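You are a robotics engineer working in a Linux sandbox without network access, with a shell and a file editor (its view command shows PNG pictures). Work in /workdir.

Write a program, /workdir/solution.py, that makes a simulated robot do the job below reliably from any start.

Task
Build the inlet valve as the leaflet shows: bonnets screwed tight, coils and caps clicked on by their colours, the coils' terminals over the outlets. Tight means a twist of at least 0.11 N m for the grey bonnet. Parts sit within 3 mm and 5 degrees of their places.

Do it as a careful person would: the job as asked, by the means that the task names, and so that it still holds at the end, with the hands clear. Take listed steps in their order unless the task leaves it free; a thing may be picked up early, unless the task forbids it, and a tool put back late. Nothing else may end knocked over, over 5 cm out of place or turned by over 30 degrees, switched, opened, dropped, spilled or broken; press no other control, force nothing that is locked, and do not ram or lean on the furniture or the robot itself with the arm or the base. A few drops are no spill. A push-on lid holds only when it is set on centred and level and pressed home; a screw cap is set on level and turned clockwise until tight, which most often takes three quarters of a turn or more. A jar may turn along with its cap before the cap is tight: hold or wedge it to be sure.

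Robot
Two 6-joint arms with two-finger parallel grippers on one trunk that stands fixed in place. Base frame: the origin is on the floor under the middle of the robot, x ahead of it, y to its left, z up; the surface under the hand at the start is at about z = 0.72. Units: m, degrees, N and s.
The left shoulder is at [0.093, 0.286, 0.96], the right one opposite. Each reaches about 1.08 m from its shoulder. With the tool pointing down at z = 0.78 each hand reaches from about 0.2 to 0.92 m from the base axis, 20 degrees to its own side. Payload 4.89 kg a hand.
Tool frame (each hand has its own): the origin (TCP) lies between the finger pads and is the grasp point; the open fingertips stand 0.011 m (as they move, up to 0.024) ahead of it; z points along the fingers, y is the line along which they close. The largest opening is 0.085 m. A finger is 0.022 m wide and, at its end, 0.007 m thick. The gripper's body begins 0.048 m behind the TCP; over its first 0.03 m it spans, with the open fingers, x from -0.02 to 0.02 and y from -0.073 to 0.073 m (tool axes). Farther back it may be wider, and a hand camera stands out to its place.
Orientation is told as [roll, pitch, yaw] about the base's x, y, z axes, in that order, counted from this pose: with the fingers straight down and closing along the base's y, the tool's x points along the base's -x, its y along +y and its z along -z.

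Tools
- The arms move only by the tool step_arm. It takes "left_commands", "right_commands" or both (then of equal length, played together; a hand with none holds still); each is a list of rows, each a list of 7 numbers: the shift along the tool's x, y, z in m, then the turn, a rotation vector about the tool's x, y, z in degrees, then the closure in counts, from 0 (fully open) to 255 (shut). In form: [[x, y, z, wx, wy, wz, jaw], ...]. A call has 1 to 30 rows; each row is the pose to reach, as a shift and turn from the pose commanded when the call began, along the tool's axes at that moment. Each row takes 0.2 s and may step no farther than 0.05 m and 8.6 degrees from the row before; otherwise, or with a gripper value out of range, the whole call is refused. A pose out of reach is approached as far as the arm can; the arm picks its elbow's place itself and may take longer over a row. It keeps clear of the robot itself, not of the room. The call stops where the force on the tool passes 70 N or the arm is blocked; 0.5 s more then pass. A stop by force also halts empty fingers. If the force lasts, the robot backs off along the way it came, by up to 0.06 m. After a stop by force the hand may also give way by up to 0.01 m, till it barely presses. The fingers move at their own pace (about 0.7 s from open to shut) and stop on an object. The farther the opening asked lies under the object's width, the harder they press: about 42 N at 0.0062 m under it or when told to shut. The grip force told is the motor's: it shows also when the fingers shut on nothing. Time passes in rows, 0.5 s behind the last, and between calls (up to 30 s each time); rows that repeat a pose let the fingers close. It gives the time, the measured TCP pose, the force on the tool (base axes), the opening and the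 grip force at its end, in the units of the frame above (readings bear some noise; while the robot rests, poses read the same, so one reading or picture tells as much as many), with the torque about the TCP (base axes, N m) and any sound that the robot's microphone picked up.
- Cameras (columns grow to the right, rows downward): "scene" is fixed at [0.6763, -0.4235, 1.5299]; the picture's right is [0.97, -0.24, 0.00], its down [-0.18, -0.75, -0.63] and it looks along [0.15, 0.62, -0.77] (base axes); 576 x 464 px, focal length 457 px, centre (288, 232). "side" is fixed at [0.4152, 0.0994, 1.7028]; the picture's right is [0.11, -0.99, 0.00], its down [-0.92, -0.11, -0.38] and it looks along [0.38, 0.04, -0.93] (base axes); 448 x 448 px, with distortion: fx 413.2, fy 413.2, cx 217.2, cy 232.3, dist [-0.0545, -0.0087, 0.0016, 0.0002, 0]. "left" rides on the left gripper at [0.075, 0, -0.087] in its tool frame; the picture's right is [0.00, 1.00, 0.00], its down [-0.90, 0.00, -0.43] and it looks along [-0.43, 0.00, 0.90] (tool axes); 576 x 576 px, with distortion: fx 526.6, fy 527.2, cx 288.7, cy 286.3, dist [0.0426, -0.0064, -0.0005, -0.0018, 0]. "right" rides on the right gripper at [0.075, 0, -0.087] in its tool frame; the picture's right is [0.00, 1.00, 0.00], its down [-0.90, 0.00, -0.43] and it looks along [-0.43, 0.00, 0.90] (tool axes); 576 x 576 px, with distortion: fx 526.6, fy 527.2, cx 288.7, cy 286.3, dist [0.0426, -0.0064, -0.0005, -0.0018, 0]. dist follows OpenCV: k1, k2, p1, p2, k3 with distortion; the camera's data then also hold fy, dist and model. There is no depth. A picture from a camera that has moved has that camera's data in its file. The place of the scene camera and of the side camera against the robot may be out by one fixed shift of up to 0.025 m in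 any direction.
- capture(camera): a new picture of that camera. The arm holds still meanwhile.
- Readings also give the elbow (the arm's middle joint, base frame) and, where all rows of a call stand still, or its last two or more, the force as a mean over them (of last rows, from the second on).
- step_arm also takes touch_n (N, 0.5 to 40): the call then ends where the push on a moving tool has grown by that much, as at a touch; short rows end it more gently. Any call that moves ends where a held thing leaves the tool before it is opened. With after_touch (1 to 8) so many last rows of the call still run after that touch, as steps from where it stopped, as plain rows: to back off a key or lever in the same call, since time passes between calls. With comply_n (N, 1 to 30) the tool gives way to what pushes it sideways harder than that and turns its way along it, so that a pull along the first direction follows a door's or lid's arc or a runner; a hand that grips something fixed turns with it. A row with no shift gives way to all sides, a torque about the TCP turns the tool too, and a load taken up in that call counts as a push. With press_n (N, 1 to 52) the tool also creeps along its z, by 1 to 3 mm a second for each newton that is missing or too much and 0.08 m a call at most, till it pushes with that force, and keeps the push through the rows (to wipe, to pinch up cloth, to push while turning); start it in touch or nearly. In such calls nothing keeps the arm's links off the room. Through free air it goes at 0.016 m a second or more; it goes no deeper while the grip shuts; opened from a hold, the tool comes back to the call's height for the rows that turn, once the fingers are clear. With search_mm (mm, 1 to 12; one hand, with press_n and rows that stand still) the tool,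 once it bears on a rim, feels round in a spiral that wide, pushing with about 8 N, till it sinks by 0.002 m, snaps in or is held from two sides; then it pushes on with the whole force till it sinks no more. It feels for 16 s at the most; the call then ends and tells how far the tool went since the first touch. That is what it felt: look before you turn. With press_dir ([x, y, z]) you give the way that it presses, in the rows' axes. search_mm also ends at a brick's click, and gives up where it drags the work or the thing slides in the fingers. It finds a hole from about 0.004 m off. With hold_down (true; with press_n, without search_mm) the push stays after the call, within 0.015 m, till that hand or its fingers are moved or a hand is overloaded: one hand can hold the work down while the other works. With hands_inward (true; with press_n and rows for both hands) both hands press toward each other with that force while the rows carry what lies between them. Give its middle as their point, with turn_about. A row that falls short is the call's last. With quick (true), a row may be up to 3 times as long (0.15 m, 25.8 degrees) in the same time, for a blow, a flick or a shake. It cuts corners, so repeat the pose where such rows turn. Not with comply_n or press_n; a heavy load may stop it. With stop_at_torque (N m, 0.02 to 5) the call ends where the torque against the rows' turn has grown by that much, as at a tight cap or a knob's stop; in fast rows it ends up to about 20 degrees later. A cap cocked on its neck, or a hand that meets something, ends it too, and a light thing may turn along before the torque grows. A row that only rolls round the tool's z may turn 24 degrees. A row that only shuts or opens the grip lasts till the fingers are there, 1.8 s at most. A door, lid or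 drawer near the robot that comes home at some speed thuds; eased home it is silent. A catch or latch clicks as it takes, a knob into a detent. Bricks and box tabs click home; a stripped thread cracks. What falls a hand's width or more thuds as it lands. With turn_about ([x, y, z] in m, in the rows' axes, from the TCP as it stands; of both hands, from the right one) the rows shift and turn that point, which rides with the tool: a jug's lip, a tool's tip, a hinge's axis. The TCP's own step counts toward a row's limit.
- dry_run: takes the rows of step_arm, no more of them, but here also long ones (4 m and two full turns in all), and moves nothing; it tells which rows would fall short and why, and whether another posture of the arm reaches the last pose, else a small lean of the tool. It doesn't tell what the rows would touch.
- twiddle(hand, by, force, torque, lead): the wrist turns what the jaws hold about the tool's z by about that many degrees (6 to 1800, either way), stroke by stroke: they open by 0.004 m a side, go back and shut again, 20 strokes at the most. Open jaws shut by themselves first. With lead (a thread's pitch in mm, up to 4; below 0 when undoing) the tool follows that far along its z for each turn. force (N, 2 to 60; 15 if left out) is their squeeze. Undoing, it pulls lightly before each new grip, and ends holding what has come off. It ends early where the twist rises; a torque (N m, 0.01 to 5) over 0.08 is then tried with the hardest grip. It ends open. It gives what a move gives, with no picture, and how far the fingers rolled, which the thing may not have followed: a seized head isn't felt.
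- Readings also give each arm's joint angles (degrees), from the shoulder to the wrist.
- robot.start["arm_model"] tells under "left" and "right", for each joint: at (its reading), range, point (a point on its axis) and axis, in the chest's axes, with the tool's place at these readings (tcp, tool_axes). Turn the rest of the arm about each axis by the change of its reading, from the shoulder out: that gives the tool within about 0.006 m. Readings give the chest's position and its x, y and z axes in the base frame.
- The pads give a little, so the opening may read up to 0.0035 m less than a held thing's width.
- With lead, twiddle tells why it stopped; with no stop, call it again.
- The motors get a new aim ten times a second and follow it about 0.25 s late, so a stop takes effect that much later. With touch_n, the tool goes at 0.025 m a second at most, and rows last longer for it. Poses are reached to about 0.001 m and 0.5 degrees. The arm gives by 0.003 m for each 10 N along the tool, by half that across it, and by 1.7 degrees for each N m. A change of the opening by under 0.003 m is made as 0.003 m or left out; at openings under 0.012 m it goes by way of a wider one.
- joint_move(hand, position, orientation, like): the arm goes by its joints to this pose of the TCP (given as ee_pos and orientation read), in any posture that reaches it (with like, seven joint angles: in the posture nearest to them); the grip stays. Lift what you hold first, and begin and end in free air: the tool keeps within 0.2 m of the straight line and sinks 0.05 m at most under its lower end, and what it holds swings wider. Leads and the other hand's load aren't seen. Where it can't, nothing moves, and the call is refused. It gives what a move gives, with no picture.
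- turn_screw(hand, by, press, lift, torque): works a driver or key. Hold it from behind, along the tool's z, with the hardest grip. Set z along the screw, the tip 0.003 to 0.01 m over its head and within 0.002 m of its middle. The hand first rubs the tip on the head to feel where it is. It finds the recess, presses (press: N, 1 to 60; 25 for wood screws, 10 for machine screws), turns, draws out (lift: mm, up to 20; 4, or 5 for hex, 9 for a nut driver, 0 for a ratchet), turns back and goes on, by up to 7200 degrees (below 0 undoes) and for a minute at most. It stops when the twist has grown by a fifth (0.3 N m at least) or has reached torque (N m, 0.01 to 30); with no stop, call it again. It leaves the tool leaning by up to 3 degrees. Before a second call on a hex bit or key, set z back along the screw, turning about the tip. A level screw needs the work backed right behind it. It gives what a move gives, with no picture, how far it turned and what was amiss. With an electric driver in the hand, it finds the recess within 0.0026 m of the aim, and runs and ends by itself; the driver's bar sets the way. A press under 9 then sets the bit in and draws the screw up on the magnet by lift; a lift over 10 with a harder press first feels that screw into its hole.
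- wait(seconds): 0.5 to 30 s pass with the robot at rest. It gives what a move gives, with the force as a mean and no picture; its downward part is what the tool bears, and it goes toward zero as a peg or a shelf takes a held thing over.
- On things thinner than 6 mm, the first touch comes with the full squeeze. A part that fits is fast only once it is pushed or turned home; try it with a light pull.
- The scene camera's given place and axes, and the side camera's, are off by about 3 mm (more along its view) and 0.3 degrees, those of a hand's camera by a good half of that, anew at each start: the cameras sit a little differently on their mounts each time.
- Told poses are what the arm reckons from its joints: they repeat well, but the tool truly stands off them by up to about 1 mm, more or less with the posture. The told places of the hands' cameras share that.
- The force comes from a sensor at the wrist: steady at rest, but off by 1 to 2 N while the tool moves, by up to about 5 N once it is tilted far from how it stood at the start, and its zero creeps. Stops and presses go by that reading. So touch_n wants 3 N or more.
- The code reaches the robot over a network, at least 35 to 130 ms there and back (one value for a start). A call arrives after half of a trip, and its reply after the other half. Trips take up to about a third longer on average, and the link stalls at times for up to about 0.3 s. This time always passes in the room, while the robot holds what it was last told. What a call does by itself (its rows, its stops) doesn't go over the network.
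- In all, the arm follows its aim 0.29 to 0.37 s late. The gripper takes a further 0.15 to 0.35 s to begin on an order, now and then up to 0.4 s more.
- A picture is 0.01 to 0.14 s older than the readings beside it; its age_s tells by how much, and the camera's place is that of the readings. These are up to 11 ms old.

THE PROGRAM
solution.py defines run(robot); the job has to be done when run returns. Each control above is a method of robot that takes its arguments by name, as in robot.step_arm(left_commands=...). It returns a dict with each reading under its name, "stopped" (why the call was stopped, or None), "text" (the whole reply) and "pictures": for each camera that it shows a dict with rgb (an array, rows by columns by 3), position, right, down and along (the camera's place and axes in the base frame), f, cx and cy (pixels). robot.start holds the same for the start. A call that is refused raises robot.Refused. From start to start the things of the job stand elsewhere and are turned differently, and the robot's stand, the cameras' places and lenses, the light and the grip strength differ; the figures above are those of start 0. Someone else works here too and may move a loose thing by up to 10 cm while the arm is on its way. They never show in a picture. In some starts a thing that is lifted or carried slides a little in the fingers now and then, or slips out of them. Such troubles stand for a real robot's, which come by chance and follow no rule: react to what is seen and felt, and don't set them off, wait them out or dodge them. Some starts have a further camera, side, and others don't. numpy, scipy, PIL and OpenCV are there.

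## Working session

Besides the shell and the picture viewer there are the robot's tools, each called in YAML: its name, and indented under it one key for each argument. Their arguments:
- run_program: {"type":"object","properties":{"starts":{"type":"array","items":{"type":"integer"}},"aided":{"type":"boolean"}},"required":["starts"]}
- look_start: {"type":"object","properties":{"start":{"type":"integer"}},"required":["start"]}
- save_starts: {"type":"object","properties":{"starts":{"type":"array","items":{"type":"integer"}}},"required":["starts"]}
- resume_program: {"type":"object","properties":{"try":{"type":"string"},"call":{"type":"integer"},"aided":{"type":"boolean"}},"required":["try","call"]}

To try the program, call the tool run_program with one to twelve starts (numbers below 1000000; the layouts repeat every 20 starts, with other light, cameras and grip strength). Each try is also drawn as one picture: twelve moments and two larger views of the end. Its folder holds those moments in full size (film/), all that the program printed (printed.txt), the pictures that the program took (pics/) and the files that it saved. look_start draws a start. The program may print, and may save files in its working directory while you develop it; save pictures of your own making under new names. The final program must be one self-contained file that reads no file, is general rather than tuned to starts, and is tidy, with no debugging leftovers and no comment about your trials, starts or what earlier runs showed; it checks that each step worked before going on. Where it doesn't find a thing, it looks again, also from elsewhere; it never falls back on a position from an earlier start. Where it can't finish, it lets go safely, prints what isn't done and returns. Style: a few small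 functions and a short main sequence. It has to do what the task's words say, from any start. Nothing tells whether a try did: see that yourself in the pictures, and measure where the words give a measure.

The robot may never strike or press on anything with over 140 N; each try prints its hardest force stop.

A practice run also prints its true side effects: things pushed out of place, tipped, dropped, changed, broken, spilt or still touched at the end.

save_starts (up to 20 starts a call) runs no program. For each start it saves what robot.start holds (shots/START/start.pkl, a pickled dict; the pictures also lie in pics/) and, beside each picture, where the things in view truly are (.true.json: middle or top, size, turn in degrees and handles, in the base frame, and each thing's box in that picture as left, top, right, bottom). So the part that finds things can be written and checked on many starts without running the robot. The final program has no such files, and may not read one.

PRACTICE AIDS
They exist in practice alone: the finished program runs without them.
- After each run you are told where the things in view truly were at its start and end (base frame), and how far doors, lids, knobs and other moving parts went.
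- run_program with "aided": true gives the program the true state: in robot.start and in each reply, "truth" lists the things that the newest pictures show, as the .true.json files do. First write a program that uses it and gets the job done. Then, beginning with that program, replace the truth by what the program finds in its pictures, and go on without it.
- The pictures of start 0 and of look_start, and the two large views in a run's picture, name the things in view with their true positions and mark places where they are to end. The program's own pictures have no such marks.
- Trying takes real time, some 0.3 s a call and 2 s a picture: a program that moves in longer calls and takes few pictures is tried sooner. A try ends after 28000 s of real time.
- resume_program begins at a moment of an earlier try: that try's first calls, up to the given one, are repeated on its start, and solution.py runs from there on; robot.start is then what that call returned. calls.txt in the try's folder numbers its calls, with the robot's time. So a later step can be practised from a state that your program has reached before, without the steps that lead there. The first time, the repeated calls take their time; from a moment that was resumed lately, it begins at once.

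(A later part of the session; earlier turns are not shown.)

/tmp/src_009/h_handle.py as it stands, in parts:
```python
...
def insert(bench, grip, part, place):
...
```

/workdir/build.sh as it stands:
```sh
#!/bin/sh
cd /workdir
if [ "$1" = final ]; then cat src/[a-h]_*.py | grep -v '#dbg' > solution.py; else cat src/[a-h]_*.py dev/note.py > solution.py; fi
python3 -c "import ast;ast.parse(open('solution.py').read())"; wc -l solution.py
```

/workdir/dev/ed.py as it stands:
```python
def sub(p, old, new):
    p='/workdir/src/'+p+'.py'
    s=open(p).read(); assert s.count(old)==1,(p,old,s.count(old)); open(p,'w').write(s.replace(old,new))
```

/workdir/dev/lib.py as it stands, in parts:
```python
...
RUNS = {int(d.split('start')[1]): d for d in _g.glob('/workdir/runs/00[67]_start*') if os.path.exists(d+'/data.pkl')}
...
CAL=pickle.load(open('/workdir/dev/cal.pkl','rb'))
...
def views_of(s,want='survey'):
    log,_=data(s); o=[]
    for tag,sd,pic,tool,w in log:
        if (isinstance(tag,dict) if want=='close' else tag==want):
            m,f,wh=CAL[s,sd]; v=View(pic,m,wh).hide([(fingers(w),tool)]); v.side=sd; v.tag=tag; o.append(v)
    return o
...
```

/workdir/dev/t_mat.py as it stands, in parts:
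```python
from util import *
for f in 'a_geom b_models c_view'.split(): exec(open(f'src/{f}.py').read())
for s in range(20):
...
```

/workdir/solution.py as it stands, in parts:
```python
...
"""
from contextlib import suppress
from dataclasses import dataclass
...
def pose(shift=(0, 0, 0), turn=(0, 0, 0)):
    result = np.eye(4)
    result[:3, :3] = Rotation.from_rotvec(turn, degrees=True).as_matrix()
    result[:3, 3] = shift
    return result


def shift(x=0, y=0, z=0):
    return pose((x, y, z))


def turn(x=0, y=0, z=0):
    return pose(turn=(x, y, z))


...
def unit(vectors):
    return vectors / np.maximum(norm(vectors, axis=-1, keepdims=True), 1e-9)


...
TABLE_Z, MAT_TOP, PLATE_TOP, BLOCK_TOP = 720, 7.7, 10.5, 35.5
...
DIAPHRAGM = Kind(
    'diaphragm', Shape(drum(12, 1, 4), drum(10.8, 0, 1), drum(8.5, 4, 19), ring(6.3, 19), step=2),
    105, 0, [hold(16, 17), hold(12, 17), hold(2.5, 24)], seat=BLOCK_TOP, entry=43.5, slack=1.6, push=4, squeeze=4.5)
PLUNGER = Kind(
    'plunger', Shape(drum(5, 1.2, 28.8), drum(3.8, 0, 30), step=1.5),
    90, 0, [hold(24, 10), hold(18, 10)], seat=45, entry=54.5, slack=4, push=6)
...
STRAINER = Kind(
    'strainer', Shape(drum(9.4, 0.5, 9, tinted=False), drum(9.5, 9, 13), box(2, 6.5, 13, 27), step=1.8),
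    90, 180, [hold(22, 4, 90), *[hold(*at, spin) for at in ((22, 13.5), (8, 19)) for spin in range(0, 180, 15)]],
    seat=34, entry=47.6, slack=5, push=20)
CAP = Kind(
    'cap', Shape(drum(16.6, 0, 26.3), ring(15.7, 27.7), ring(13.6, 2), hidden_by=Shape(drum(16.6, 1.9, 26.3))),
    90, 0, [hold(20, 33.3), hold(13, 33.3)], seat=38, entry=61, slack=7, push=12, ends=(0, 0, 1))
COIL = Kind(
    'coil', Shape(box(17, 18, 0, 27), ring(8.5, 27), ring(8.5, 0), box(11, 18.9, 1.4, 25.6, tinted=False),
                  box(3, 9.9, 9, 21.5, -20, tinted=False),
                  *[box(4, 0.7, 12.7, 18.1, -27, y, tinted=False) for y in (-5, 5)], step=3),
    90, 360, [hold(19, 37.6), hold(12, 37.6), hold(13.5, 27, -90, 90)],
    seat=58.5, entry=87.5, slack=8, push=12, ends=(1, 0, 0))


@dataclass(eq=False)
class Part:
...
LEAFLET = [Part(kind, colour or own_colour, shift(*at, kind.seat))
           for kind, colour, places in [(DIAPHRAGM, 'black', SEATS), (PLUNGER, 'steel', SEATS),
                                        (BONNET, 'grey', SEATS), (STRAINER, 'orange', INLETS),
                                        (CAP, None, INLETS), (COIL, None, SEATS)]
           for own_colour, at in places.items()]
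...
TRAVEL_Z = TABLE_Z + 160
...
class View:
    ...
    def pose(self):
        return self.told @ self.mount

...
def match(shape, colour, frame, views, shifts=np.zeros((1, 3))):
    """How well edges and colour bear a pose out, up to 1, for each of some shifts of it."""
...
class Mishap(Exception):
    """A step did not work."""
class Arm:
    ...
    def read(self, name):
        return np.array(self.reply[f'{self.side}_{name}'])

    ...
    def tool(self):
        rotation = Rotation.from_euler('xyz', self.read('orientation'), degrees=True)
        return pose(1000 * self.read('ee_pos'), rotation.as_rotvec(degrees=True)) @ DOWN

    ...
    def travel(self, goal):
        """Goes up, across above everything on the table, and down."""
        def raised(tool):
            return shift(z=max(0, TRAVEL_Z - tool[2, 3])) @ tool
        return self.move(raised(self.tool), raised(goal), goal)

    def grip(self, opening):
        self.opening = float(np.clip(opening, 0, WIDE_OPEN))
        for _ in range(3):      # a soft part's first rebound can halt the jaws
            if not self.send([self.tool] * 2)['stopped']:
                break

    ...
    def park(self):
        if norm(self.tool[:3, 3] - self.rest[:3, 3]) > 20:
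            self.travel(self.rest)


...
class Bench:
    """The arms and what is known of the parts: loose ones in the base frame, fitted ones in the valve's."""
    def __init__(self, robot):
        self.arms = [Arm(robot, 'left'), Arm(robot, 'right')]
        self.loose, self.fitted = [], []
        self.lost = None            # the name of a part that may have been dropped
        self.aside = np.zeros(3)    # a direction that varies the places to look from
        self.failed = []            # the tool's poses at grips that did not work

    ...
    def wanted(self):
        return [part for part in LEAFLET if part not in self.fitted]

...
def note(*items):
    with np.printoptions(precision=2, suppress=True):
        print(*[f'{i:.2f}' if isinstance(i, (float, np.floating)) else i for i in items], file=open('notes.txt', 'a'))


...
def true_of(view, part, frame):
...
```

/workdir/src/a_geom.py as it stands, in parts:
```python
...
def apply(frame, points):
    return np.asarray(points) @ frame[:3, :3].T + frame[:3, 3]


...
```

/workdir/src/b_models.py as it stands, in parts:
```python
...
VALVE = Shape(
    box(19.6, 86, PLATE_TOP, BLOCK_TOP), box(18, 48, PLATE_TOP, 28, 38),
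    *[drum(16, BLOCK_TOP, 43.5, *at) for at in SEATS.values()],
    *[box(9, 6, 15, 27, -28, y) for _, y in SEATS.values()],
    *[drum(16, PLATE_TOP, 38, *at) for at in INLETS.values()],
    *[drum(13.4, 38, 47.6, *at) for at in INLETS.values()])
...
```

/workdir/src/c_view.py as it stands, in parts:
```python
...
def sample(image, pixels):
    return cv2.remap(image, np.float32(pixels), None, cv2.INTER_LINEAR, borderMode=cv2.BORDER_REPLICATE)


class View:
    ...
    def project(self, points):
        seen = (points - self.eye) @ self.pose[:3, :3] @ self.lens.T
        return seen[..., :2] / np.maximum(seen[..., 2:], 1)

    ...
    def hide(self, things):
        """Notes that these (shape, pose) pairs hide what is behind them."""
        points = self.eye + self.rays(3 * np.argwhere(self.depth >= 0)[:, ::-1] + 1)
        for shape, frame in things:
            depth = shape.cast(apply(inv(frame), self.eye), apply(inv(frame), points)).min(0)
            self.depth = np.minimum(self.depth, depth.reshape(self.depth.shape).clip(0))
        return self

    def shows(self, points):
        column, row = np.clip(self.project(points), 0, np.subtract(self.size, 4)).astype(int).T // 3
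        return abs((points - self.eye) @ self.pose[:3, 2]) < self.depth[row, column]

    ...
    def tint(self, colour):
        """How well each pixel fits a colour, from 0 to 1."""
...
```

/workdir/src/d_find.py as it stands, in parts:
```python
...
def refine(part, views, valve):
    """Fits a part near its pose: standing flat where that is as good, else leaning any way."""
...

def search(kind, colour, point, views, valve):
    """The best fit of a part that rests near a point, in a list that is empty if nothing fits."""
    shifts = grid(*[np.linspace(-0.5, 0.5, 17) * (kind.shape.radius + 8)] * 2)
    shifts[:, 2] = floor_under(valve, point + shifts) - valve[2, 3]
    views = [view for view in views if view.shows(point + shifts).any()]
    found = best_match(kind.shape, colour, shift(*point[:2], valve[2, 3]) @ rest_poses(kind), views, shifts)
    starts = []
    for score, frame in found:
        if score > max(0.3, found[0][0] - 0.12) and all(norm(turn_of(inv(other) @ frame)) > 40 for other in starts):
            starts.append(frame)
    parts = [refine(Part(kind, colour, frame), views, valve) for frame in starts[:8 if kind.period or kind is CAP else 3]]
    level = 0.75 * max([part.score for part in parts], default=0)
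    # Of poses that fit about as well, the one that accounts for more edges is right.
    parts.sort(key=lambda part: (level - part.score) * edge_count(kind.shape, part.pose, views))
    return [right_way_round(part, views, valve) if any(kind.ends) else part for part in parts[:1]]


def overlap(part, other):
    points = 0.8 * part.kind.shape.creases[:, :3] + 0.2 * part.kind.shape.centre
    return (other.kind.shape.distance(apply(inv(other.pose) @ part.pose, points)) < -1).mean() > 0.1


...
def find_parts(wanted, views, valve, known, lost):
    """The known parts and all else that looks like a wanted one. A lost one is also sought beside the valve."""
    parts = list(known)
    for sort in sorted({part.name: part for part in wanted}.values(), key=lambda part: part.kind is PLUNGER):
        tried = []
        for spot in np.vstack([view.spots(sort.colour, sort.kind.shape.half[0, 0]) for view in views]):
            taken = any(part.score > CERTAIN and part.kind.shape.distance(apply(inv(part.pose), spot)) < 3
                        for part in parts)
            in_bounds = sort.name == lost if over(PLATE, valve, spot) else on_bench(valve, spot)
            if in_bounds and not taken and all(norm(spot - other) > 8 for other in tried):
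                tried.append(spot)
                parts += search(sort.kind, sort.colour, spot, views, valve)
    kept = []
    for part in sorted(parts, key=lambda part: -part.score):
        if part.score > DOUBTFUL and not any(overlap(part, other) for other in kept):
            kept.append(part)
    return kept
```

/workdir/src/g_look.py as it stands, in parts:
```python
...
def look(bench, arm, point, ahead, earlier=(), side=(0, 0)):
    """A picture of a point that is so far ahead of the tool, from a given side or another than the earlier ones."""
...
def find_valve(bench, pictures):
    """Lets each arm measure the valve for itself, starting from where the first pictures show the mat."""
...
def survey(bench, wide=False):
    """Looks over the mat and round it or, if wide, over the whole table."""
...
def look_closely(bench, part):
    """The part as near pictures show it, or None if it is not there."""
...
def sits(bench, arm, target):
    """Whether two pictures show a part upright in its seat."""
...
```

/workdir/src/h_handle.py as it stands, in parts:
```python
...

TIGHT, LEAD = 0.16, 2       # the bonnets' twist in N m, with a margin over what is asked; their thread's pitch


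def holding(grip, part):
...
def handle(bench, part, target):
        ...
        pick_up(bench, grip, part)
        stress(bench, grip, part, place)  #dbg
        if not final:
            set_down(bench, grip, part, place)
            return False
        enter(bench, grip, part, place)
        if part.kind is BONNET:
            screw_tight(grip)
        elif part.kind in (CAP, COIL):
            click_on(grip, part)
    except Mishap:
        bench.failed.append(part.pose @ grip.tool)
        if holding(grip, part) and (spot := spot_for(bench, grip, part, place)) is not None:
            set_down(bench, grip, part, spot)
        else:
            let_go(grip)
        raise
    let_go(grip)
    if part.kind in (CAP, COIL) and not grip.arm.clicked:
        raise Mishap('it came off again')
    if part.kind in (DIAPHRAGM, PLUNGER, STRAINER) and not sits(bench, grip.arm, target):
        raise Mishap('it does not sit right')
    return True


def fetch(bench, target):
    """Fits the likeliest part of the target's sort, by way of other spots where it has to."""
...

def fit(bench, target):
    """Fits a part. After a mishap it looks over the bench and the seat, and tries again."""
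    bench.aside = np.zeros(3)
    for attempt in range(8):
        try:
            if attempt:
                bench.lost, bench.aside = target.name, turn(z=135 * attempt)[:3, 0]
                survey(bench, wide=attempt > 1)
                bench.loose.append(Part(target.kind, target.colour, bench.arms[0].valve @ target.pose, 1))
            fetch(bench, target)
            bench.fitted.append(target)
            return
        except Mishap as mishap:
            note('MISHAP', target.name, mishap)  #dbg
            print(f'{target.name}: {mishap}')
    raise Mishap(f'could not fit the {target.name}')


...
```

```bash
cd /workdir && python3 - <<'E'
import sys; sys.path.insert(0,'dev')
from ed import sub
sub('g_look','''    note('  sits', match(shape, None, seat, views), true_of(views[0], target, arm.valve @ target.pose))  #dbg
    return match(shape, None, seat, views)[0] > (0.45 if target.kind is DIAPHRAGM else 0.3)''','''    colour = target.colour if target.kind is STRAINER else None     # a strainer's edges are faint
    note('  sits', match(shape, colour, seat, views), true_of(views[0], target, arm.valve @ target.pose))  #dbg
    return match(shape, colour, seat, views)[0] > (0.3 if target.kind is PLUNGER else 0.44)''')
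E
./build.sh final; python3 - <<'E'
import ast,re,collections
s=open('solution.py').read(); t=ast.parse(s)
words=collections.Counter(re.findall(r'[A-Za-z_]\w*',s))
names=set()
for n in ast.walk(t):
    if isinstance(n,(ast.FunctionDef,ast.ClassDef)): names.add(n.name)
    if isinstance(n,ast.Name) and isinstance(n.ctx,ast.Store): names.add(n.id)
    if isinstance(n,ast.alias): names.add(n.asname or n.name)
    if isinstance(n,ast.Attribute) and isinstance(n.ctx,ast.Store): names.add(n.attr)
print('unused',[n for n in names if words[n]<2])
import builtins
args={a.arg for n in ast.walk(t) if isinstance(n,ast.arguments) for a in n.args+n.kwonlyargs+[x for x in (n.vararg,n.kwarg) if x]}|{n.name for n in ast.walk(t) if isinstance(n,ast.ExceptHandler)}
print('undefined',{n.id for n in ast.walk(t) if isinstance(n,ast.Name) and n.id not in names|args and not hasattr(builtins,n.id)})
print('long',[(i+1,len(l)) for i,l in enumerate(s.splitlines()) if len(l)>120])
print('longest fn',sorted([(n.end_lineno-n.lineno,n.name) for n in ast.walk(t) if isinstance(n,ast.FunctionDef)])[-8:])
E
awk 'length>120{print NR": "$0}' solution.py
```

```text
1217 solution.py
unused ['run']
undefined set()
long [(584, 122)]
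longest fn [(17, 'refine'), (17, 'tint'), (19, 'grips_on'), (19, 'look'), (20, 'measure_valve'), (20, 'pick_up'), (23, 'settle'), (28, 'handle')]
584:     parts = [refine(Part(kind, colour, frame), views, valve) for frame in starts[:8 if kind.period or kind is CAP else 3]]
```

```bash
cd /workdir && export OMP_NUM_THREADS=1 OPENBLAS_NUM_THREADS=1 && python3 - <<'E'
import glob,re,numpy as np
np.set_printoptions(precision=0,suppress=True)
for f in sorted(glob.glob('runs/01[02]_*/notes.txt')+glob.glob('runs/020_*/notes.txt')+glob.glob('runs/009_*/notes.txt')):
    L=open(f).read().splitlines(); v=None; last=None; pend=None; row=None
    for l in L:
        m=re.match(r'left valve \[(.*?)\]',l)
        if m: v=np.array(m[1].split(),float)
        m=re.search(r'in row (\d+).*held thing',l)
        if m: row=m[1]
        m=re.match(r'(\w+ \w+) [01]\.\d+ \[(.*?)\] tilt (\S+).* to \[(.*?)\]',l)
        if m and v is not None:
            p=np.array(m[2].split(),float)-v
            if pend: print(f[5:17],m[1],'from',last[0][:2],'to',last[1][:2],'row',row,'landed',p,m[3]); pend=None
            last=p,np.array(m[4].split(),float)-v
        if 'MISHAP' in l and 'slipped' in l: pend=1
E
cat > dev/t26.py <<'E'
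from lib import *
for s in sorted(RUNS):
    m,f,wh=CAL[s,'left']; o=[]
    pts=[(-46.4,y+20,10.6) for y in (64,0,-64)]+[(52,66,10.6),(52,-66,10.6)]
    for p in apply(f,pts):
        vs=[v for v in views_of(s) if v.hide([(VALVE,f)]).shows(p[None]+(0,0,1))[0]]
        o.append(max(('red','yellow','blue'),key=lambda c:sum(sample(v.tint(c),v.project(p[None])[None])[0,0] for v in vs))[0])
    print(s%20,''.join(o),end='; ')
E
cd dev; python3 t26.py
```

```text
009_start25/ red coil from [-209.  -61.] to [ 1. 64.] row 5 landed [-132.  -67.   14.] 0.00
009_start25/ blue coil from [ 137. -157.] to [-209.  -60.] row 4 landed [ 138. -157.   21.] 0.00
009_start32/ orange strainer from [  45. -317.] to [52. 33.] row 6 landed [ -94. -140.   10.] 88.42
009_start35/ grey bonnet from [153. 152.] to [-210. -120.] row 6 landed [164. 170.  34.] 0.00
012_start60/ black diaphragm from [-100.  229.] to [ -0. -64.] row 6 landed [-121.  249.   10.] 103.35
012_start62/ red cap from [  16. -217.] to [-211.   -2.] row 5 landed [  46. -224.   24.] 89.50
012_start62/ red cap from [-210.   -2.] to [-209.   -2.] row 17 landed [-234.  214.   17.] 88.41
012_start63/ orange strainer from [-208.  -61.] to [52. 32.] row 4 landed [ -20. -228.   22.] 0.00
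012_start63/ orange strainer from [-210.  -62.] to [ 53. -33.] row 7 landed [-188.  -29.    9.] 93.65
012_start71/ steel plunger from [-127.  192.] to [-1. -0.] row 11 landed [-50. 209.  23.] 0.00
012_start72/ grey bonnet from [159. 120.] to [-130.  -25.] row 5 landed [ 99. 359.  15.] 104.68
012_start74/ orange strainer from [-116.  -63.] to [52. 31.] row 5 landed [-222. -183.   13.] 0.00
012_start74/ orange strainer from [-222. -183.] to [52. 31.] row 5 landed [-71. -76.  13.] 153.27
012_start74/ yellow coil from [148. -49.] to [-170. -121.] row 15 landed [-167. -122.   13.] 0.00
012_start77/ orange strainer from [-113. -227.] to [ 51. -32.] row 5 landed [ -83. -187.    9.] 91.66
020_start101 black diaphragm from [-187.  328.] to [ 0. 64.] row 6 landed [-128.  343.   10.] 0.00
020_start101 blue coil from [ 108. -211.] to [  0. -63.] row 8 landed [  88. -140.   25.] 89.36
020_start104 blue coil from [ 108. -211.] to [ -0. -64.] row 8 landed [  64. -151.   21.] 0.00
020_start105 black diaphragm from [-86. 398.] to [-0. -0.] row 3 landed [-87. 398.  10.] 0.00
020_start113 red coil from [ 108. -282.] to [ 0. 64.] row 9 landed [  72. -182.   27.] 90.64
020_start115 grey bonnet from [153. 152.] to [-130. -120.] row 4 landed [149. 142.  23.] 104.55
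020_start115 red coil from [-129. -120.] to [ 1. 64.] row 5 landed [-154. -100.   17.] 89.96
020_start118 black diaphragm from [-34. 188.] to [0. 0.] row 7 landed [-11. 182.  18.] 104.37
020_start118 blue coil from [ 175. -192.] to [-210.    1.] row 4 landed [ 185. -193.   21.] 0.00
2 rybrb; 8 rybrb; 4 rybrb; 5 rybrb; 7 rybrb; 9 rybrb; 10 rybrb; 11 rybrb; 12 rybrb; 13 rybrb; 15 rybrb; 16 rybrb; 18 rybrb; 19 rybrb; 
```

```bash
cd /workdir && cp -r src /tmp/src_020 && mkdir -p dev/keep && cp -r src dev/keep/src_020 && python3 - <<'E'
import sys; sys.path.insert(0,'dev')
from ed import sub
s=open('src/h_handle.py').read()
s=s[:s.index('def fit(bench, target):')]+'''def build(bench):
    """Fits the parts in the leaflet's order. After a mishap it looks over everything, and tries again."""
    mishaps = Counter()
    while bench.wanted:
        target = bench.wanted[0]
        try:
            fetch(bench, target)
            bench.fitted.append(target)
            bench.aside = np.zeros(3)
        except Mishap as mishap:
            note('MISHAP', target.name, mishap)  #dbg
            print(f'{target.name}: {mishap}')
            mishaps[target] += 1
            if mishaps[target] == MOST_ATTEMPTS:
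                raise Mishap(f'could not fit the {target.name}') from None
            with suppress(Mishap):
                look_again(bench, mishaps[target])


def run(robot):
    bench = Bench(robot)
    try:
        find_valve(bench, robot.start['pictures'].values())
        survey(bench)
        build(bench)
    except Mishap as mishap:
        print(f'Stopped: {mishap}. Not fitted:', ', '.join(part.name for part in bench.wanted))
    for arm in bench.arms:
        with suppress(Mishap):
            arm.park()
'''
open('src/h_handle.py','w').write(s)
sub('h_handle',"their thread's pitch\n","their thread's pitch\nMOST_ATTEMPTS = 8\n")
sub('h_handle','''        elif part.kind in (CAP, COIL):''','''        elif part.kind in CLICKED_ON:''')
sub('h_handle','''    if part.kind in (CAP, COIL) and''','''    if part.kind in CLICKED_ON and''')
sub('h_handle','''in (DIAPHRAGM, PLUNGER, STRAINER) and''','''in LAID_IN and''')
sub('b_models','''push=12, ends=(1, 0, 0))
''','''push=12, ends=(1, 0, 0))
LAID_IN, CLICKED_ON = (DIAPHRAGM, PLUNGER, STRAINER), (CAP, COIL)
''')
open('src/g_look.py','a').write('''

def check_seats(bench):
    """Strikes off any laid-in part that is still uncovered and no longer sits in its seat."""
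    arm, covered = bench.arms[0], set()
    for target in LEAFLET[::-1]:
        place = tuple(target.pose[:2, 3])
        if target in bench.fitted and target.kind in LAID_IN and place not in covered:
            look(bench, arm, apply(arm.valve, target.middle), 75)
            bench.fitted.remove(target)
            if sits(bench, arm, target):
                bench.fitted.append(target)
            else:
                bench.lost.add(target.name)
        if target in bench.fitted:
            covered.add(place)


def look_again(bench, attempt):
    """After a mishap: looks over the valve and the bench, each time from other places."""
    bench.lost.add(bench.wanted[0].name)
    bench.aside = turn(z=135 * attempt)[:3, 0]
    check_seats(bench)
    survey(bench, wide=attempt > 1)
    target = bench.wanted[0]        # it may lie askew in its seat, so that is the first place to look
    bench.loose.append(Part(target.kind, target.colour, bench.arms[0].valve @ target.pose, 1))
''')
sub('f_plan',"self.lost = None            # the name of a part that may have been dropped","self.lost = set()           # the names of parts that may have been dropped")
sub('d_find',"sort.name == lost if","sort.name in lost if")
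sub('d_find',"A lost one is also sought","Lost ones are also sought")
sub('d_find','''    parts = [refine(Part(kind, colour, frame), views, valve) for frame in starts[:8 if kind.period or kind is CAP else 3]]
''','''    most = 8 if kind.period or any(kind.ends) else 3
    parts = [refine(Part(kind, colour, frame), views, valve) for frame in starts[:most]]
''')
s=open('src/d_find.py').read()
i,j=s.index('def search('),s.index('def overlap(')
open('src/d_find.py','w').write(s[:i]+s[i:j].replace('starts','leads')+s[j:])
E
cat > dev/x_stress2.py <<'E'


DROPPED, RNG = set(), []


def stress(bench, grip, part, place):
    """Lets parts fall over or near the valve, to exercise the recovery."""
    arm = grip.arm
    if not RNG:
        RNG.append(np.random.default_rng(int(1e5 * abs(arm.mount[0, 3]))))
    rng = RNG[0]
    if len(bench.fitted) in DROPPED or place[2, 3] < TABLE_Z + 25:
        return
    DROPPED.add(len(bench.fitted))
    if rng.random() > 0.25:
        return
    goal = place @ grip.tool
    way = unit((arm.tool - goal)[:3, 3] * (1, 1, 0)) * rng.uniform(0, 90)
    arm.travel(shift(*way[:2], TRAVEL_Z - goal[2, 3]) @ goal @ turn(*rng.normal(0, 6, 2)))
    arm.grip(grip.width + 8)
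    note('DROP', part.name, arm.tool[:3, 3] - arm.valve[:3, 3])
E
./build.sh && cat dev/x_stress2.py >> solution.py; grep -n "lost" solution.py
```

```text
1312 solution.py
604:def find_parts(wanted, views, valve, known, lost):
612:            in_bounds = sort.name in lost if over(PLATE, valve, spot) else on_bench(valve, spot)
755:        self.lost = set()           # the names of parts that may have been dropped
989:    bench.loose = find_parts(bench.wanted, views, arm.valve, known, bench.lost)
1055:                bench.lost.add(target.name)
1062:    bench.lost.add(bench.wanted[0].name)
```

```bash
cd /workdir && python3 - <<'E'
import sys; sys.path.insert(0,'dev')
from ed import sub
s=open('src/g_look.py').read()
s=s[:s.index('def check_seats(')]+'''def check_seats(bench):
    """Strikes off any laid-in part that nothing covers and that no longer sits in its seat."""
    arm = bench.arms[0]
    for target in bench.fitted[::-1]:
        middles = [part.middle for part in bench.fitted] + [apply(inv(arm.valve), part.middle) for part in bench.loose]
        covered = any(norm(off[:2]) < 20 and off[2] > 0 for off in middles - target.middle)
        if target.kind in LAID_IN and not covered:
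            look(bench, arm, apply(arm.valve, target.middle), 75)
            bench.fitted.remove(target)
            if sits(bench, arm, target):
                bench.fitted.append(target)


def look_again(bench, target, attempt):
    """After a mishap: looks over the bench, each time from other places, and into the seats."""
    bench.lost.add(target.name)
    bench.aside = turn(z=135 * attempt)[:3, 0]
    survey(bench, wide=attempt > 1)
    bench.loose.append(Part(target.kind, target.colour, bench.arms[0].valve @ target.pose, 1))
    if in_seat := look_closely(bench, bench.loose[-1]):
        in_seat.score = 1       # it is taken before the others of its sort
    check_seats(bench)
'''
open('src/g_look.py','w').write(s)
sub('h_handle','look_again(bench, mishaps[target])','look_again(bench, target, mishaps[target])')
sub('a_geom','from contextlib','from collections import Counter\nfrom contextlib')
E
cat > dev/lint.py <<'E'
import ast,re,collections,builtins
s=open('/workdir/solution.py').read(); t=ast.parse(s)
words=collections.Counter(re.findall(r'[A-Za-z_]\w*',s))
names=set()
for n in ast.walk(t):
    if isinstance(n,(ast.FunctionDef,ast.ClassDef)): names.add(n.name)
    if isinstance(n,ast.Name) and isinstance(n.ctx,ast.Store): names.add(n.id)
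    if isinstance(n,ast.alias): names.add(n.asname or n.name)
    if isinstance(n,ast.Attribute) and isinstance(n.ctx,ast.Store): names.add(n.attr)
print('unused',[n for n in names if words[n]<2])
args={a.arg for n in ast.walk(t) if isinstance(n,ast.arguments) for a in n.args+n.kwonlyargs+[x for x in (n.vararg,n.kwarg) if x]}|{n.name for n in ast.walk(t) if isinstance(n,ast.ExceptHandler)}
print('undefined',{n.id for n in ast.walk(t) if isinstance(n,ast.Name) and n.id not in names|args and not hasattr(builtins,n.id)})
print('long',[(i+1,len(l)) for i,l in enumerate(s.splitlines()) if len(l)>120])
E
./build.sh final && python3 dev/lint.py && ./build.sh && cat dev/x_stress2.py >> solution.py
```

```text
1245 solution.py
unused ['run']
undefined set()
long []
1311 solution.py
```

run_program:
  starts: [122,123,127,129,131,132,134,137]
  aided: true

```text
start 122: the program ran to its end; ended at 2149 s after 820 calls; force stops 0; side effects: none; picture: runs/021_start122/film.png
truly, at the start (base frame, m): black diaphragm middle [0.703, 0.163, 0.73], turned -90.0 degrees; steel plunger middle [0.705, 0.03, 0.735], turned 60.0 degrees; black diaphragm middle [0.821, 0.28, 0.737], turned -81.0 degrees; steel plunger middle [0.777, 0.369, 0.735], turned -155.0 degrees; black diaphragm middle [0.784, 0.232, 0.737], turned -84.0 degrees; steel plunger middle [0.847, 0.365, 0.735], turned -43.0 degrees; orange inlet strainer middle [0.67, -0.055, 0.733], turned 64.0 degrees; orange inlet strainer middle [0.801, -0.278, 0.741], turned -164.0 degrees; grey bonnet middle [0.942, 0.077, 0.742], turned -40.0 degrees; red coil middle [0.891, -0.282, 0.741], turned -90.0 degrees; grey bonnet middle [0.888, 0.212, 0.754], turned -90.0 degrees; yellow coil middle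 [0.949, -0.12, 0.741], turned 140.0 degrees; grey bonnet middle [0.916, 0.287, 0.742], turned 149.0 degrees; blue coil middle [0.891, -0.212, 0.741], turned -90.0 degrees; red inlet cap middle [0.806, -0.217, 0.742], turned 154.0 degrees; blue inlet cap middle [0.696, -0.194, 0.736], turned 91.0 degrees
truly, at the end (base frame, m): black diaphragm middle [0.791, -0.065, 0.765], turned -94.0 degrees; black diaphragm middle [0.791, 0.063, 0.765], turned 11.0 degrees; steel plunger middle [0.791, -0.065, 0.78], turned 55.0 degrees; black diaphragm middle [0.791, -0.001, 0.765], turned 7.0 degrees; steel plunger middle [0.791, -0.001, 0.78], turned 168.0 degrees; orange inlet strainer middle [0.835, 0.095, 0.74], turned 2.0 degrees; orange inlet strainer middle [0.843, 0.031, 0.767], turned -90.0 degrees; grey bonnet middle [0.791, -0.001, 0.782], turned -81.0 degrees; red coil middle [0.891, -0.282, 0.741], turned -90.0 degrees; grey bonnet middle [0.791, 0.063, 0.782], turned 19.0 degrees; yellow coil middle [0.95, -0.12, 0.741], turned 140.0 degrees; grey bonnet middle [0.79, -0.065, 0.782], turned -173.0 degrees; blue coil middle [0.891, -0.212, 0.741], turned -90.0 degrees; red inlet cap middle [0.806, -0.217, 0.742], turned 154.0 degrees; blue inlet cap middle [0.696, -0.194, 0.736], turned 91.0 degrees
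orange strainer: it slipped out
orange strainer: there is no way to take it
orange strainer: there is no way to take it
orange strainer: there is no way to take it
orange strainer: there is no way to take it
orange strainer: there is no way to take it
orange strainer: none is at hand
orange strainer: there is no way to take it
orange strainer: there is no way to take it
Stopped: could not fit the orange strainer. Not fitted: orange strainer, red cap, blue cap, red coil, yellow coil, blue coil

start 123: the program ran to its end; ended at 1637 s after 669 calls; force stops 0; side effects: none; picture: runs/021_start123/film.png
truly, at the start (base frame, m): black diaphragm middle [0.767, 0.182, 0.737], turned -100.0 degrees; steel plunger middle [0.658, 0.171, 0.735], turned 23.0 degrees; black diaphragm middle [0.735, 0.242, 0.737], turned -99.0 degrees; steel plunger middle [0.838, 0.357, 0.743], turned -120.0 degrees; black diaphragm middle [0.612, 0.32, 0.729], turned -173.0 degrees; steel plunger middle [0.778, 0.469, 0.735], turned 35.0 degrees; orange inlet strainer middle [0.842, -0.23, 0.741], turned -97.0 degrees; orange inlet strainer middle [0.77, -0.177, 0.741], turned -35.0 degrees; grey bonnet middle [0.956, 0.19, 0.742], turned 154.0 degrees; red coil middle [0.891, -0.232, 0.741], turned -90.0 degrees; grey bonnet middle [0.888, 0.262, 0.754], turned -90.0 degrees; yellow coil middle [0.933, -0.059, 0.741], turned 28.0 degrees; grey bonnet middle [0.871, 0.435, 0.734], turned 7.0 degrees; blue coil middle [0.891, -0.162, 0.741], turned -90.0 degrees; red inlet cap middle [0.67, -0.135, 0.734], turned -102.0 degrees; blue inlet cap middle [0.668, -0.075, 0.734], turned 68.0 degrees
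truly, at the end (base frame, m): black diaphragm middle [0.791, 0.049, 0.765], turned 139.0 degrees; steel plunger middle [0.79, 0.049, 0.78], turned -98.0 degrees; black diaphragm middle [0.79, -0.014, 0.765], turned -8.0 degrees; steel plunger middle [0.789, -0.014, 0.78], turned 91.0 degrees; black diaphragm middle [0.791, 0.114, 0.765], turned 53.0 degrees; steel plunger middle [0.79, 0.114, 0.78], turned -116.0 degrees; orange inlet strainer middle [0.842, -0.23, 0.741], turned -97.0 degrees; orange inlet strainer middle [0.77, -0.177, 0.741], turned -35.0 degrees; grey bonnet middle [0.79, 0.05, 0.782], turned 171.0 degrees; red coil middle [0.891, -0.232, 0.741], turned -90.0 degrees; grey bonnet middle [0.79, 0.114, 0.782], turned 21.0 degrees; yellow coil middle [0.933, -0.059, 0.741], turned 28.0 degrees; grey bonnet middle [0.781, -0.009, 0.796], turned 162.0 degrees; blue coil middle [0.891, -0.162, 0.741], turned -90.0 degrees; red inlet cap middle [0.67, -0.135, 0.734], turned -102.0 degrees; blue inlet cap middle [0.668, -0.075, 0.734], turned 68.0 degrees
grey bonnet: it slipped out
black diaphragm: none is at hand
black diaphragm: none is at hand
black diaphragm: none is at hand
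black diaphragm: none is at hand
black diaphragm: none is at hand
black diaphragm: none is at hand
black diaphragm: none is at hand
black diaphragm: none is at hand
Stopped: could not fit the black diaphragm. Not fitted: black diaphragm, steel plunger, grey bonnet, orange strainer, orange strainer, red cap, blue cap, red coil, yellow coil, blue coil

start 127: the program ran to its end; ended at 2397 s after 976 calls; force stops 0; side effects: none; picture: runs/021_start127/film.png
truly, at the start (base frame, m): black diaphragm middle [0.664, 0.04, 0.729], turned -65.0 degrees; steel plunger middle [0.766, 0.12, 0.743], turned 55.0 degrees; black diaphragm middle [0.569, 0.216, 0.729], turned 16.0 degrees; steel plunger middle [0.712, 0.261, 0.735], turned 130.0 degrees; black diaphragm middle [0.745, 0.202, 0.737], turned -48.0 degrees; steel plunger middle [0.815, 0.388, 0.735], turned 88.0 degrees; orange inlet strainer middle [0.762, -0.323, 0.741], turned 90.0 degrees; orange inlet strainer middle [0.679, -0.006, 0.733], turned -144.0 degrees; grey bonnet middle [0.882, 0.14, 0.754], turned -90.0 degrees; red coil middle [0.88, -0.343, 0.738], turned 72.0 degrees; grey bonnet middle [0.888, 0.212, 0.754], turned -90.0 degrees; yellow coil middle [0.937, -0.1, 0.741], turned 167.0 degrees; grey bonnet middle [0.851, 0.317, 0.742], turned 89.0 degrees; blue coil middle [0.891, -0.212, 0.741], turned -90.0 degrees; red inlet cap middle [0.808, -0.321, 0.742], turned -142.0 degrees; blue inlet cap middle [0.741, -0.164, 0.742], turned -5.0 degrees
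truly, at the end (base frame, m): black diaphragm middle [0.791, 0.064, 0.765], turned 68.0 degrees; steel plunger middle [0.79, 0.064, 0.78], turned 109.0 degrees; black diaphragm middle [0.79, -0.065, 0.765], turned -14.0 degrees; steel plunger middle [0.747, -0.03, 0.736], turned -110.0 degrees; black diaphragm middle [0.79, -0.001, 0.765], turned 13.0 degrees; steel plunger middle [0.79, -0.001, 0.78], turned 147.0 degrees; orange inlet strainer middle [0.762, -0.323, 0.741], turned 90.0 degrees; orange inlet strainer middle [0.679, -0.006, 0.733], turned -144.0 degrees; grey bonnet middle [0.882, 0.14, 0.754], turned -90.0 degrees; red coil middle [0.88, -0.344, 0.738], turned 72.0 degrees; grey bonnet middle [0.888, 0.212, 0.754], turned -90.0 degrees; yellow coil middle [0.937, -0.1, 0.741], turned 167.0 degrees; grey bonnet middle [0.852, 0.317, 0.742], turned 89.0 degrees; blue coil middle [0.891, -0.212, 0.741], turned -90.0 degrees; red inlet cap middle [0.808, -0.321, 0.742], turned -142.0 degrees; blue inlet cap middle [0.741, -0.164, 0.742], turned -5.0 degrees
black diaphragm: it slipped out
steel plunger: it slipped out
steel plunger: it slipped out
steel plunger: there is no way to take it
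steel plunger: there is no way to take it
steel plunger: there is no way to take it
steel plunger: there is no way to take it
steel plunger: none is at hand
steel plunger: there is no way to take it
steel plunger: there is no way to take it
steel plunger: there is no way to take it
Stopped: could not fit the steel plunger. Not fitted: steel plunger, grey bonnet, grey bonnet, grey bonnet, orange strainer, orange strainer, red cap, blue cap, red coil, yellow coil, blue coil

start 129: the program ran to its end; ended at 3257 s after 1308 calls; force stops 0; side effects: none; picture: runs/021_start129/film.png
truly, at the start (base frame, m): black diaphragm middle [0.662, 0.08, 0.737], turned 37.0 degrees; steel plunger middle [0.714, 0.108, 0.743], turned -90.0 degrees; black diaphragm middle [0.746, 0.249, 0.737], turned 70.0 degrees; steel plunger middle [0.626, 0.286, 0.735], turned -159.0 degrees; black diaphragm middle [0.803, 0.211, 0.737], turned 73.0 degrees; steel plunger middle [0.669, 0.255, 0.743], turned -153.0 degrees; orange inlet strainer middle [0.557, -0.243, 0.733], turned -69.0 degrees; orange inlet strainer middle [0.572, -0.178, 0.733], turned 171.0 degrees; grey bonnet middle [0.871, 0.135, 0.742], turned 110.0 degrees; red coil middle [0.791, -0.332, 0.741], turned -90.0 degrees; grey bonnet middle [0.788, 0.162, 0.754], turned -90.0 degrees; yellow coil middle [0.857, -0.111, 0.741], turned 57.0 degrees; grey bonnet middle [0.728, 0.351, 0.734], turned -170.0 degrees; blue coil middle [0.823, -0.269, 0.741], turned 103.0 degrees; red inlet cap middle [0.695, -0.316, 0.742], turned 116.0 degrees; blue inlet cap middle [0.678, -0.199, 0.742], turned -124.0 degrees
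truly, at the end (base frame, m): black diaphragm middle [0.691, 0.015, 0.765], turned -97.0 degrees; steel plunger middle [0.691, -0.049, 0.78], turned -70.0 degrees; black diaphragm middle [0.69, -0.113, 0.765], turned 163.0 degrees; steel plunger middle [0.691, 0.015, 0.78], turned -64.0 degrees; orange inlet strainer middle [0.742, -0.018, 0.767], turned -90.0 degrees; orange inlet strainer middle [0.743, -0.081, 0.767], turned 90.0 degrees; grey bonnet middle [0.69, -0.05, 0.782], turned 8.0 degrees; red coil middle [0.72, -0.06, 0.786], turned -78.0 degrees; grey bonnet middle [0.691, 0.014, 0.782], turned 144.0 degrees; yellow coil middle [0.857, -0.111, 0.741], turned 57.0 degrees; grey bonnet middle [0.69, -0.114, 0.782], turned -57.0 degrees; blue coil middle [0.823, -0.269, 0.741], turned 103.0 degrees; red inlet cap middle [0.743, -0.018, 0.772], turned 161.0 degrees; blue inlet cap middle [0.742, -0.082, 0.772], turned 58.0 degrees; yellow t-shirt middle [0.766, -0.532, 0.752], its own corners (two of the hem, then the upper outer ends) [[0.77, -0.611, 0.721], [0.762, -0.539, 0.721], [0.864, -0.483, 0.721], [0.689, -0.587, 0.721]], the middle of its top edge [0.788, -0.448, 0.725], 20% lying open
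red cap: it slipped out
red cap: none is at hand
red cap: none is at hand
red cap: none is at hand
red cap: none is at hand
red cap: none is at hand
red cap: none is at hand
blue cap: it slipped out
red coil: it slipped out
red coil: none is at hand
red coil: none is at hand
red coil: none is at hand
red coil: none is at hand
red coil: none is at hand
red coil: none is at hand
red coil: none is at hand
Stopped: could not fit the red coil. Not fitted: red coil, yellow coil, blue coil

start 131: the program ran to its end; ended at 2069 s after 765 calls; force stops 0; side effects: none; picture: runs/021_start131/film.png
truly, at the start (base frame, m): black diaphragm middle [0.714, 0.107, 0.734], turned -104.0 degrees; steel plunger middle [0.664, 0.095, 0.735], turned -64.0 degrees; black diaphragm middle [0.773, 0.258, 0.737], turned 91.0 degrees; steel plunger middle [0.663, 0.142, 0.735], turned -173.0 degrees; black diaphragm middle [0.846, 0.342, 0.729], turned 29.0 degrees; steel plunger middle [0.74, 0.159, 0.743], turned -132.0 degrees; orange inlet strainer middle [0.82, -0.376, 0.741], turned -128.0 degrees; orange inlet strainer middle [0.904, -0.408, 0.733], turned -57.0 degrees; grey bonnet middle [0.945, 0.088, 0.742], turned -118.0 degrees; red coil middle [0.891, -0.332, 0.741], turned -90.0 degrees; grey bonnet middle [0.888, 0.162, 0.754], turned -90.0 degrees; yellow coil middle [0.924, -0.075, 0.741], turned -97.0 degrees; grey bonnet middle [0.781, 0.327, 0.734], turned 29.0 degrees; blue coil middle [0.891, -0.262, 0.741], turned -90.0 degrees; red inlet cap middle [0.794, -0.302, 0.742], turned 58.0 degrees; blue inlet cap middle [0.706, -0.209, 0.738], turned 29.0 degrees
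truly, at the end (base frame, m): black diaphragm middle [0.791, -0.114, 0.765], turned -53.0 degrees; steel plunger middle [0.791, -0.051, 0.78], turned 56.0 degrees; black diaphragm middle [0.791, 0.013, 0.765], turned -159.0 degrees; steel plunger middle [0.791, 0.013, 0.78], turned 66.0 degrees; black diaphragm middle [0.791, -0.051, 0.765], turned -128.0 degrees; steel plunger middle [0.791, -0.114, 0.78], turned -33.0 degrees; orange inlet strainer middle [0.843, -0.082, 0.767], turned 85.0 degrees; orange inlet strainer middle [0.843, -0.018, 0.767], turned -90.0 degrees; grey bonnet middle [0.791, 0.014, 0.782], turned 13.0 degrees; red coil middle [0.784, 0.014, 0.793], turned -90.0 degrees; grey bonnet middle [0.791, -0.114, 0.782], turned 16.0 degrees; yellow coil middle [0.784, -0.05, 0.793], turned -90.0 degrees; grey bonnet middle [0.791, -0.05, 0.782], turned 67.0 degrees; blue coil middle [0.784, -0.114, 0.793], turned -90.0 degrees; red inlet cap middle [0.843, -0.018, 0.772], turned 63.0 degrees; blue inlet cap middle [0.843, -0.082, 0.772], turned -137.0 degrees
black diaphragm: it slipped out
black diaphragm: none is at hand
steel plunger: it slipped out
grey bonnet: it slipped out
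red cap: it slipped out

start 132: the program ran to its end; ended at 3536 s after 1393 calls; force stops 0; side effects: none; picture: runs/021_start132/film.png
truly, at the start (base frame, m): black diaphragm middle [0.663, 0.153, 0.733], turned 32.0 degrees; steel plunger middle [0.606, 0.034, 0.735], turned -5.0 degrees; black diaphragm middle [0.715, 0.371, 0.729], turned 63.0 degrees; steel plunger middle [0.66, 0.201, 0.735], turned 160.0 degrees; black diaphragm middle [0.676, 0.274, 0.737], turned -36.0 degrees; steel plunger middle [0.525, 0.271, 0.735], turned -95.0 degrees; orange inlet strainer middle [0.785, -0.318, 0.741], turned -175.0 degrees; orange inlet strainer middle [0.647, -0.141, 0.729], turned -92.0 degrees; grey bonnet middle [0.899, 0.12, 0.742], turned 53.0 degrees; red coil middle [0.841, -0.282, 0.741], turned -90.0 degrees; grey bonnet middle [0.838, 0.212, 0.754], turned -90.0 degrees; yellow coil middle [0.87, -0.088, 0.741], turned -170.0 degrees; grey bonnet middle [0.839, 0.359, 0.734], turned -106.0 degrees; blue coil middle [0.841, -0.212, 0.741], turned -90.0 degrees; red inlet cap middle [0.714, -0.259, 0.742], turned -177.0 degrees; blue inlet cap middle [0.611, -0.134, 0.734], turned 91.0 degrees
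truly, at the end (base frame, m): black diaphragm middle [0.74, 0.063, 0.765], turned 36.0 degrees; steel plunger middle [0.715, 0.036, 0.736], turned 178.0 degrees; black diaphragm middle [0.741, -0.064, 0.765], turned 14.0 degrees; steel plunger middle [0.74, -0.001, 0.78], turned 40.0 degrees; black diaphragm middle [0.741, 0.0, 0.765], turned 53.0 degrees; steel plunger middle [0.74, 0.063, 0.78], turned -35.0 degrees; orange inlet strainer middle [0.785, -0.318, 0.741], turned -175.0 degrees; orange inlet strainer middle [0.647, -0.141, 0.729], turned -92.0 degrees; grey bonnet middle [0.899, 0.12, 0.742], turned 53.0 degrees; red coil middle [0.841, -0.282, 0.741], turned -90.0 degrees; grey bonnet middle [0.838, 0.212, 0.754], turned -90.0 degrees; yellow coil middle [0.87, -0.088, 0.741], turned -170.0 degrees; grey bonnet middle [0.839, 0.359, 0.734], turned -106.0 degrees; blue coil middle [0.841, -0.212, 0.741], turned -90.0 degrees; red inlet cap middle [0.714, -0.259, 0.742], turned -177.0 degrees; blue inlet cap middle [0.611, -0.134, 0.734], turned 91.0 degrees
black diaphragm: it slipped out
black diaphragm: it slipped out
black diaphragm: the jaws missed it
steel plunger: it slipped out
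steel plunger: none is at hand
steel plunger: none is at hand
steel plunger: none is at hand
steel plunger: none is at hand
steel plunger: none is at hand
steel plunger: none is at hand
steel plunger: none is at hand
steel plunger: none is at hand
Stopped: could not fit the steel plunger. Not fitted: steel plunger, grey bonnet, grey bonnet, grey bonnet, orange strainer, orange strainer, red cap, blue cap, red coil, yellow coil, blue coil

start 134: the program ran to its end; ended at 2998 s after 1115 calls; force stops 0; side effects: none; picture: runs/021_start134/film.png
truly, at the start (base frame, m): black diaphragm middle [0.69, 0.183, 0.729], turned -32.0 degrees; steel plunger middle [0.764, 0.241, 0.743], turned -134.0 degrees; black diaphragm middle [0.848, 0.369, 0.737], turned 142.0 degrees; steel plunger middle [0.612, 0.302, 0.735], turned 2.0 degrees; black diaphragm middle [0.687, 0.449, 0.729], turned 68.0 degrees; steel plunger middle [0.744, 0.347, 0.743], turned -70.0 degrees; orange inlet strainer middle [0.674, 0.037, 0.733], turned 76.0 degrees; orange inlet strainer middle [0.567, -0.083, 0.733], turned -52.0 degrees; grey bonnet middle [0.939, 0.236, 0.742], turned -3.0 degrees; red coil middle [0.891, -0.182, 0.741], turned -90.0 degrees; grey bonnet middle [0.888, 0.312, 0.754], turned -90.0 degrees; yellow coil middle [0.941, 0.057, 0.741], turned 155.0 degrees; grey bonnet middle [0.853, 0.444, 0.738], turned -144.0 degrees; blue coil middle [0.935, -0.115, 0.741], turned -161.0 degrees; red inlet cap middle [0.767, -0.159, 0.742], turned -171.0 degrees; blue inlet cap middle [0.706, -0.055, 0.738], turned 133.0 degrees
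truly, at the end (base frame, m): black diaphragm middle [0.79, 0.164, 0.765], turned -136.0 degrees; steel plunger middle [0.79, 0.164, 0.78], turned -29.0 degrees; black diaphragm middle [0.79, 0.036, 0.765], turned -38.0 degrees; steel plunger middle [0.79, 0.1, 0.78], turned 130.0 degrees; black diaphragm middle [0.79, 0.1, 0.765], turned -84.0 degrees; steel plunger middle [0.71, -0.006, 0.725], turned 0.0 degrees; orange inlet strainer middle [0.674, 0.037, 0.733], turned 76.0 degrees; orange inlet strainer middle [0.567, -0.083, 0.733], turned -52.0 degrees; grey bonnet middle [0.939, 0.236, 0.742], turned -3.0 degrees; red coil middle [0.891, -0.182, 0.741], turned -90.0 degrees; grey bonnet middle [0.888, 0.312, 0.754], turned -90.0 degrees; yellow coil middle [0.941, 0.057, 0.741], turned 155.0 degrees; grey bonnet middle [0.853, 0.444, 0.738], turned -144.0 degrees; blue coil middle [0.935, -0.115, 0.741], turned -161.0 degrees; red inlet cap middle [0.767, -0.159, 0.742], turned -171.0 degrees; blue inlet cap middle [0.706, -0.055, 0.738], turned 133.0 degrees
steel plunger: it slipped out
steel plunger: it slipped out
steel plunger: it slipped out
steel plunger: there is no way to take it
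steel plunger: none is at hand
steel plunger: none is at hand
steel plunger: none is at hand
steel plunger: none is at hand
steel plunger: there is no way to take it
Stopped: could not fit the steel plunger. Not fitted: steel plunger, grey bonnet, grey bonnet, grey bonnet, orange strainer, orange strainer, red cap, blue cap, red coil, yellow coil, blue coil

start 137: the program ran to its end; ended at 1632 s after 699 calls; force stops 0; side effects: none; picture: runs/021_start137/film.png
truly, at the start (base frame, m): black diaphragm middle [0.618, 0.139, 0.729], turned -151.0 degrees; steel plunger middle [0.663, 0.196, 0.735], turned 10.0 degrees; black diaphragm middle [0.778, 0.431, 0.729], turned 100.0 degrees; steel plunger middle [0.678, 0.286, 0.743], turned -171.0 degrees; black diaphragm middle [0.655, 0.413, 0.729], turned 167.0 degrees; steel plunger middle [0.614, 0.285, 0.735], turned 150.0 degrees; orange inlet strainer middle [0.627, -0.178, 0.733], turned 144.0 degrees; orange inlet strainer middle [0.594, -0.271, 0.733], turned -71.0 degrees; grey bonnet middle [0.885, 0.066, 0.742], turned 54.0 degrees; red coil middle [0.817, -0.259, 0.741], turned -52.0 degrees; grey bonnet middle [0.838, 0.262, 0.754], turned -90.0 degrees; yellow coil middle [0.902, -0.072, 0.741], turned 41.0 degrees; grey bonnet middle [0.832, 0.334, 0.754], turned -90.0 degrees; blue coil middle [0.841, -0.162, 0.741], turned -90.0 degrees; red inlet cap middle [0.611, -0.082, 0.734], turned -110.0 degrees; blue inlet cap middle [0.725, -0.085, 0.742], turned 174.0 degrees
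truly, at the end (base frame, m): black diaphragm middle [0.74, 0.114, 0.765], turned -77.0 degrees; steel plunger middle [0.663, 0.196, 0.735], turned 10.0 degrees; black diaphragm middle [0.807, 0.044, 0.744], turned -168.0 degrees; steel plunger middle [0.678, 0.286, 0.743], turned -171.0 degrees; black diaphragm middle [0.74, 0.05, 0.765], turned -67.0 degrees; steel plunger middle [0.614, 0.285, 0.735], turned 150.0 degrees; orange inlet strainer middle [0.627, -0.178, 0.733], turned 144.0 degrees; orange inlet strainer middle [0.594, -0.271, 0.733], turned -71.0 degrees; grey bonnet middle [0.885, 0.066, 0.742], turned 54.0 degrees; red coil middle [0.817, -0.259, 0.741], turned -52.0 degrees; grey bonnet middle [0.838, 0.262, 0.754], turned -90.0 degrees; yellow coil middle [0.902, -0.072, 0.741], turned 41.0 degrees; grey bonnet middle [0.832, 0.334, 0.754], turned -90.0 degrees; blue coil middle [0.841, -0.162, 0.741], turned -90.0 degrees; red inlet cap middle [0.611, -0.082, 0.734], turned -110.0 degrees; blue inlet cap middle [0.725, -0.085, 0.742], turned 174.0 degrees
black diaphragm: it slipped out
black diaphragm: it slipped out
black diaphragm: it slipped out
black diaphragm: there is no way to take it
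black diaphragm: there is no way to take it
black diaphragm: there is no way to take it
black diaphragm: there is no way to take it
black diaphragm: there is no way to take it
black diaphragm: there is no way to take it
black diaphragm: there is no way to take it
Stopped: could not fit the black diaphragm. Not fitted: black diaphragm, steel plunger, steel plunger, steel plunger, grey bonnet, grey bonnet, grey bonnet, orange strainer, orange strainer, red cap, blue cap, red coil, yellow coil, blue coil
```

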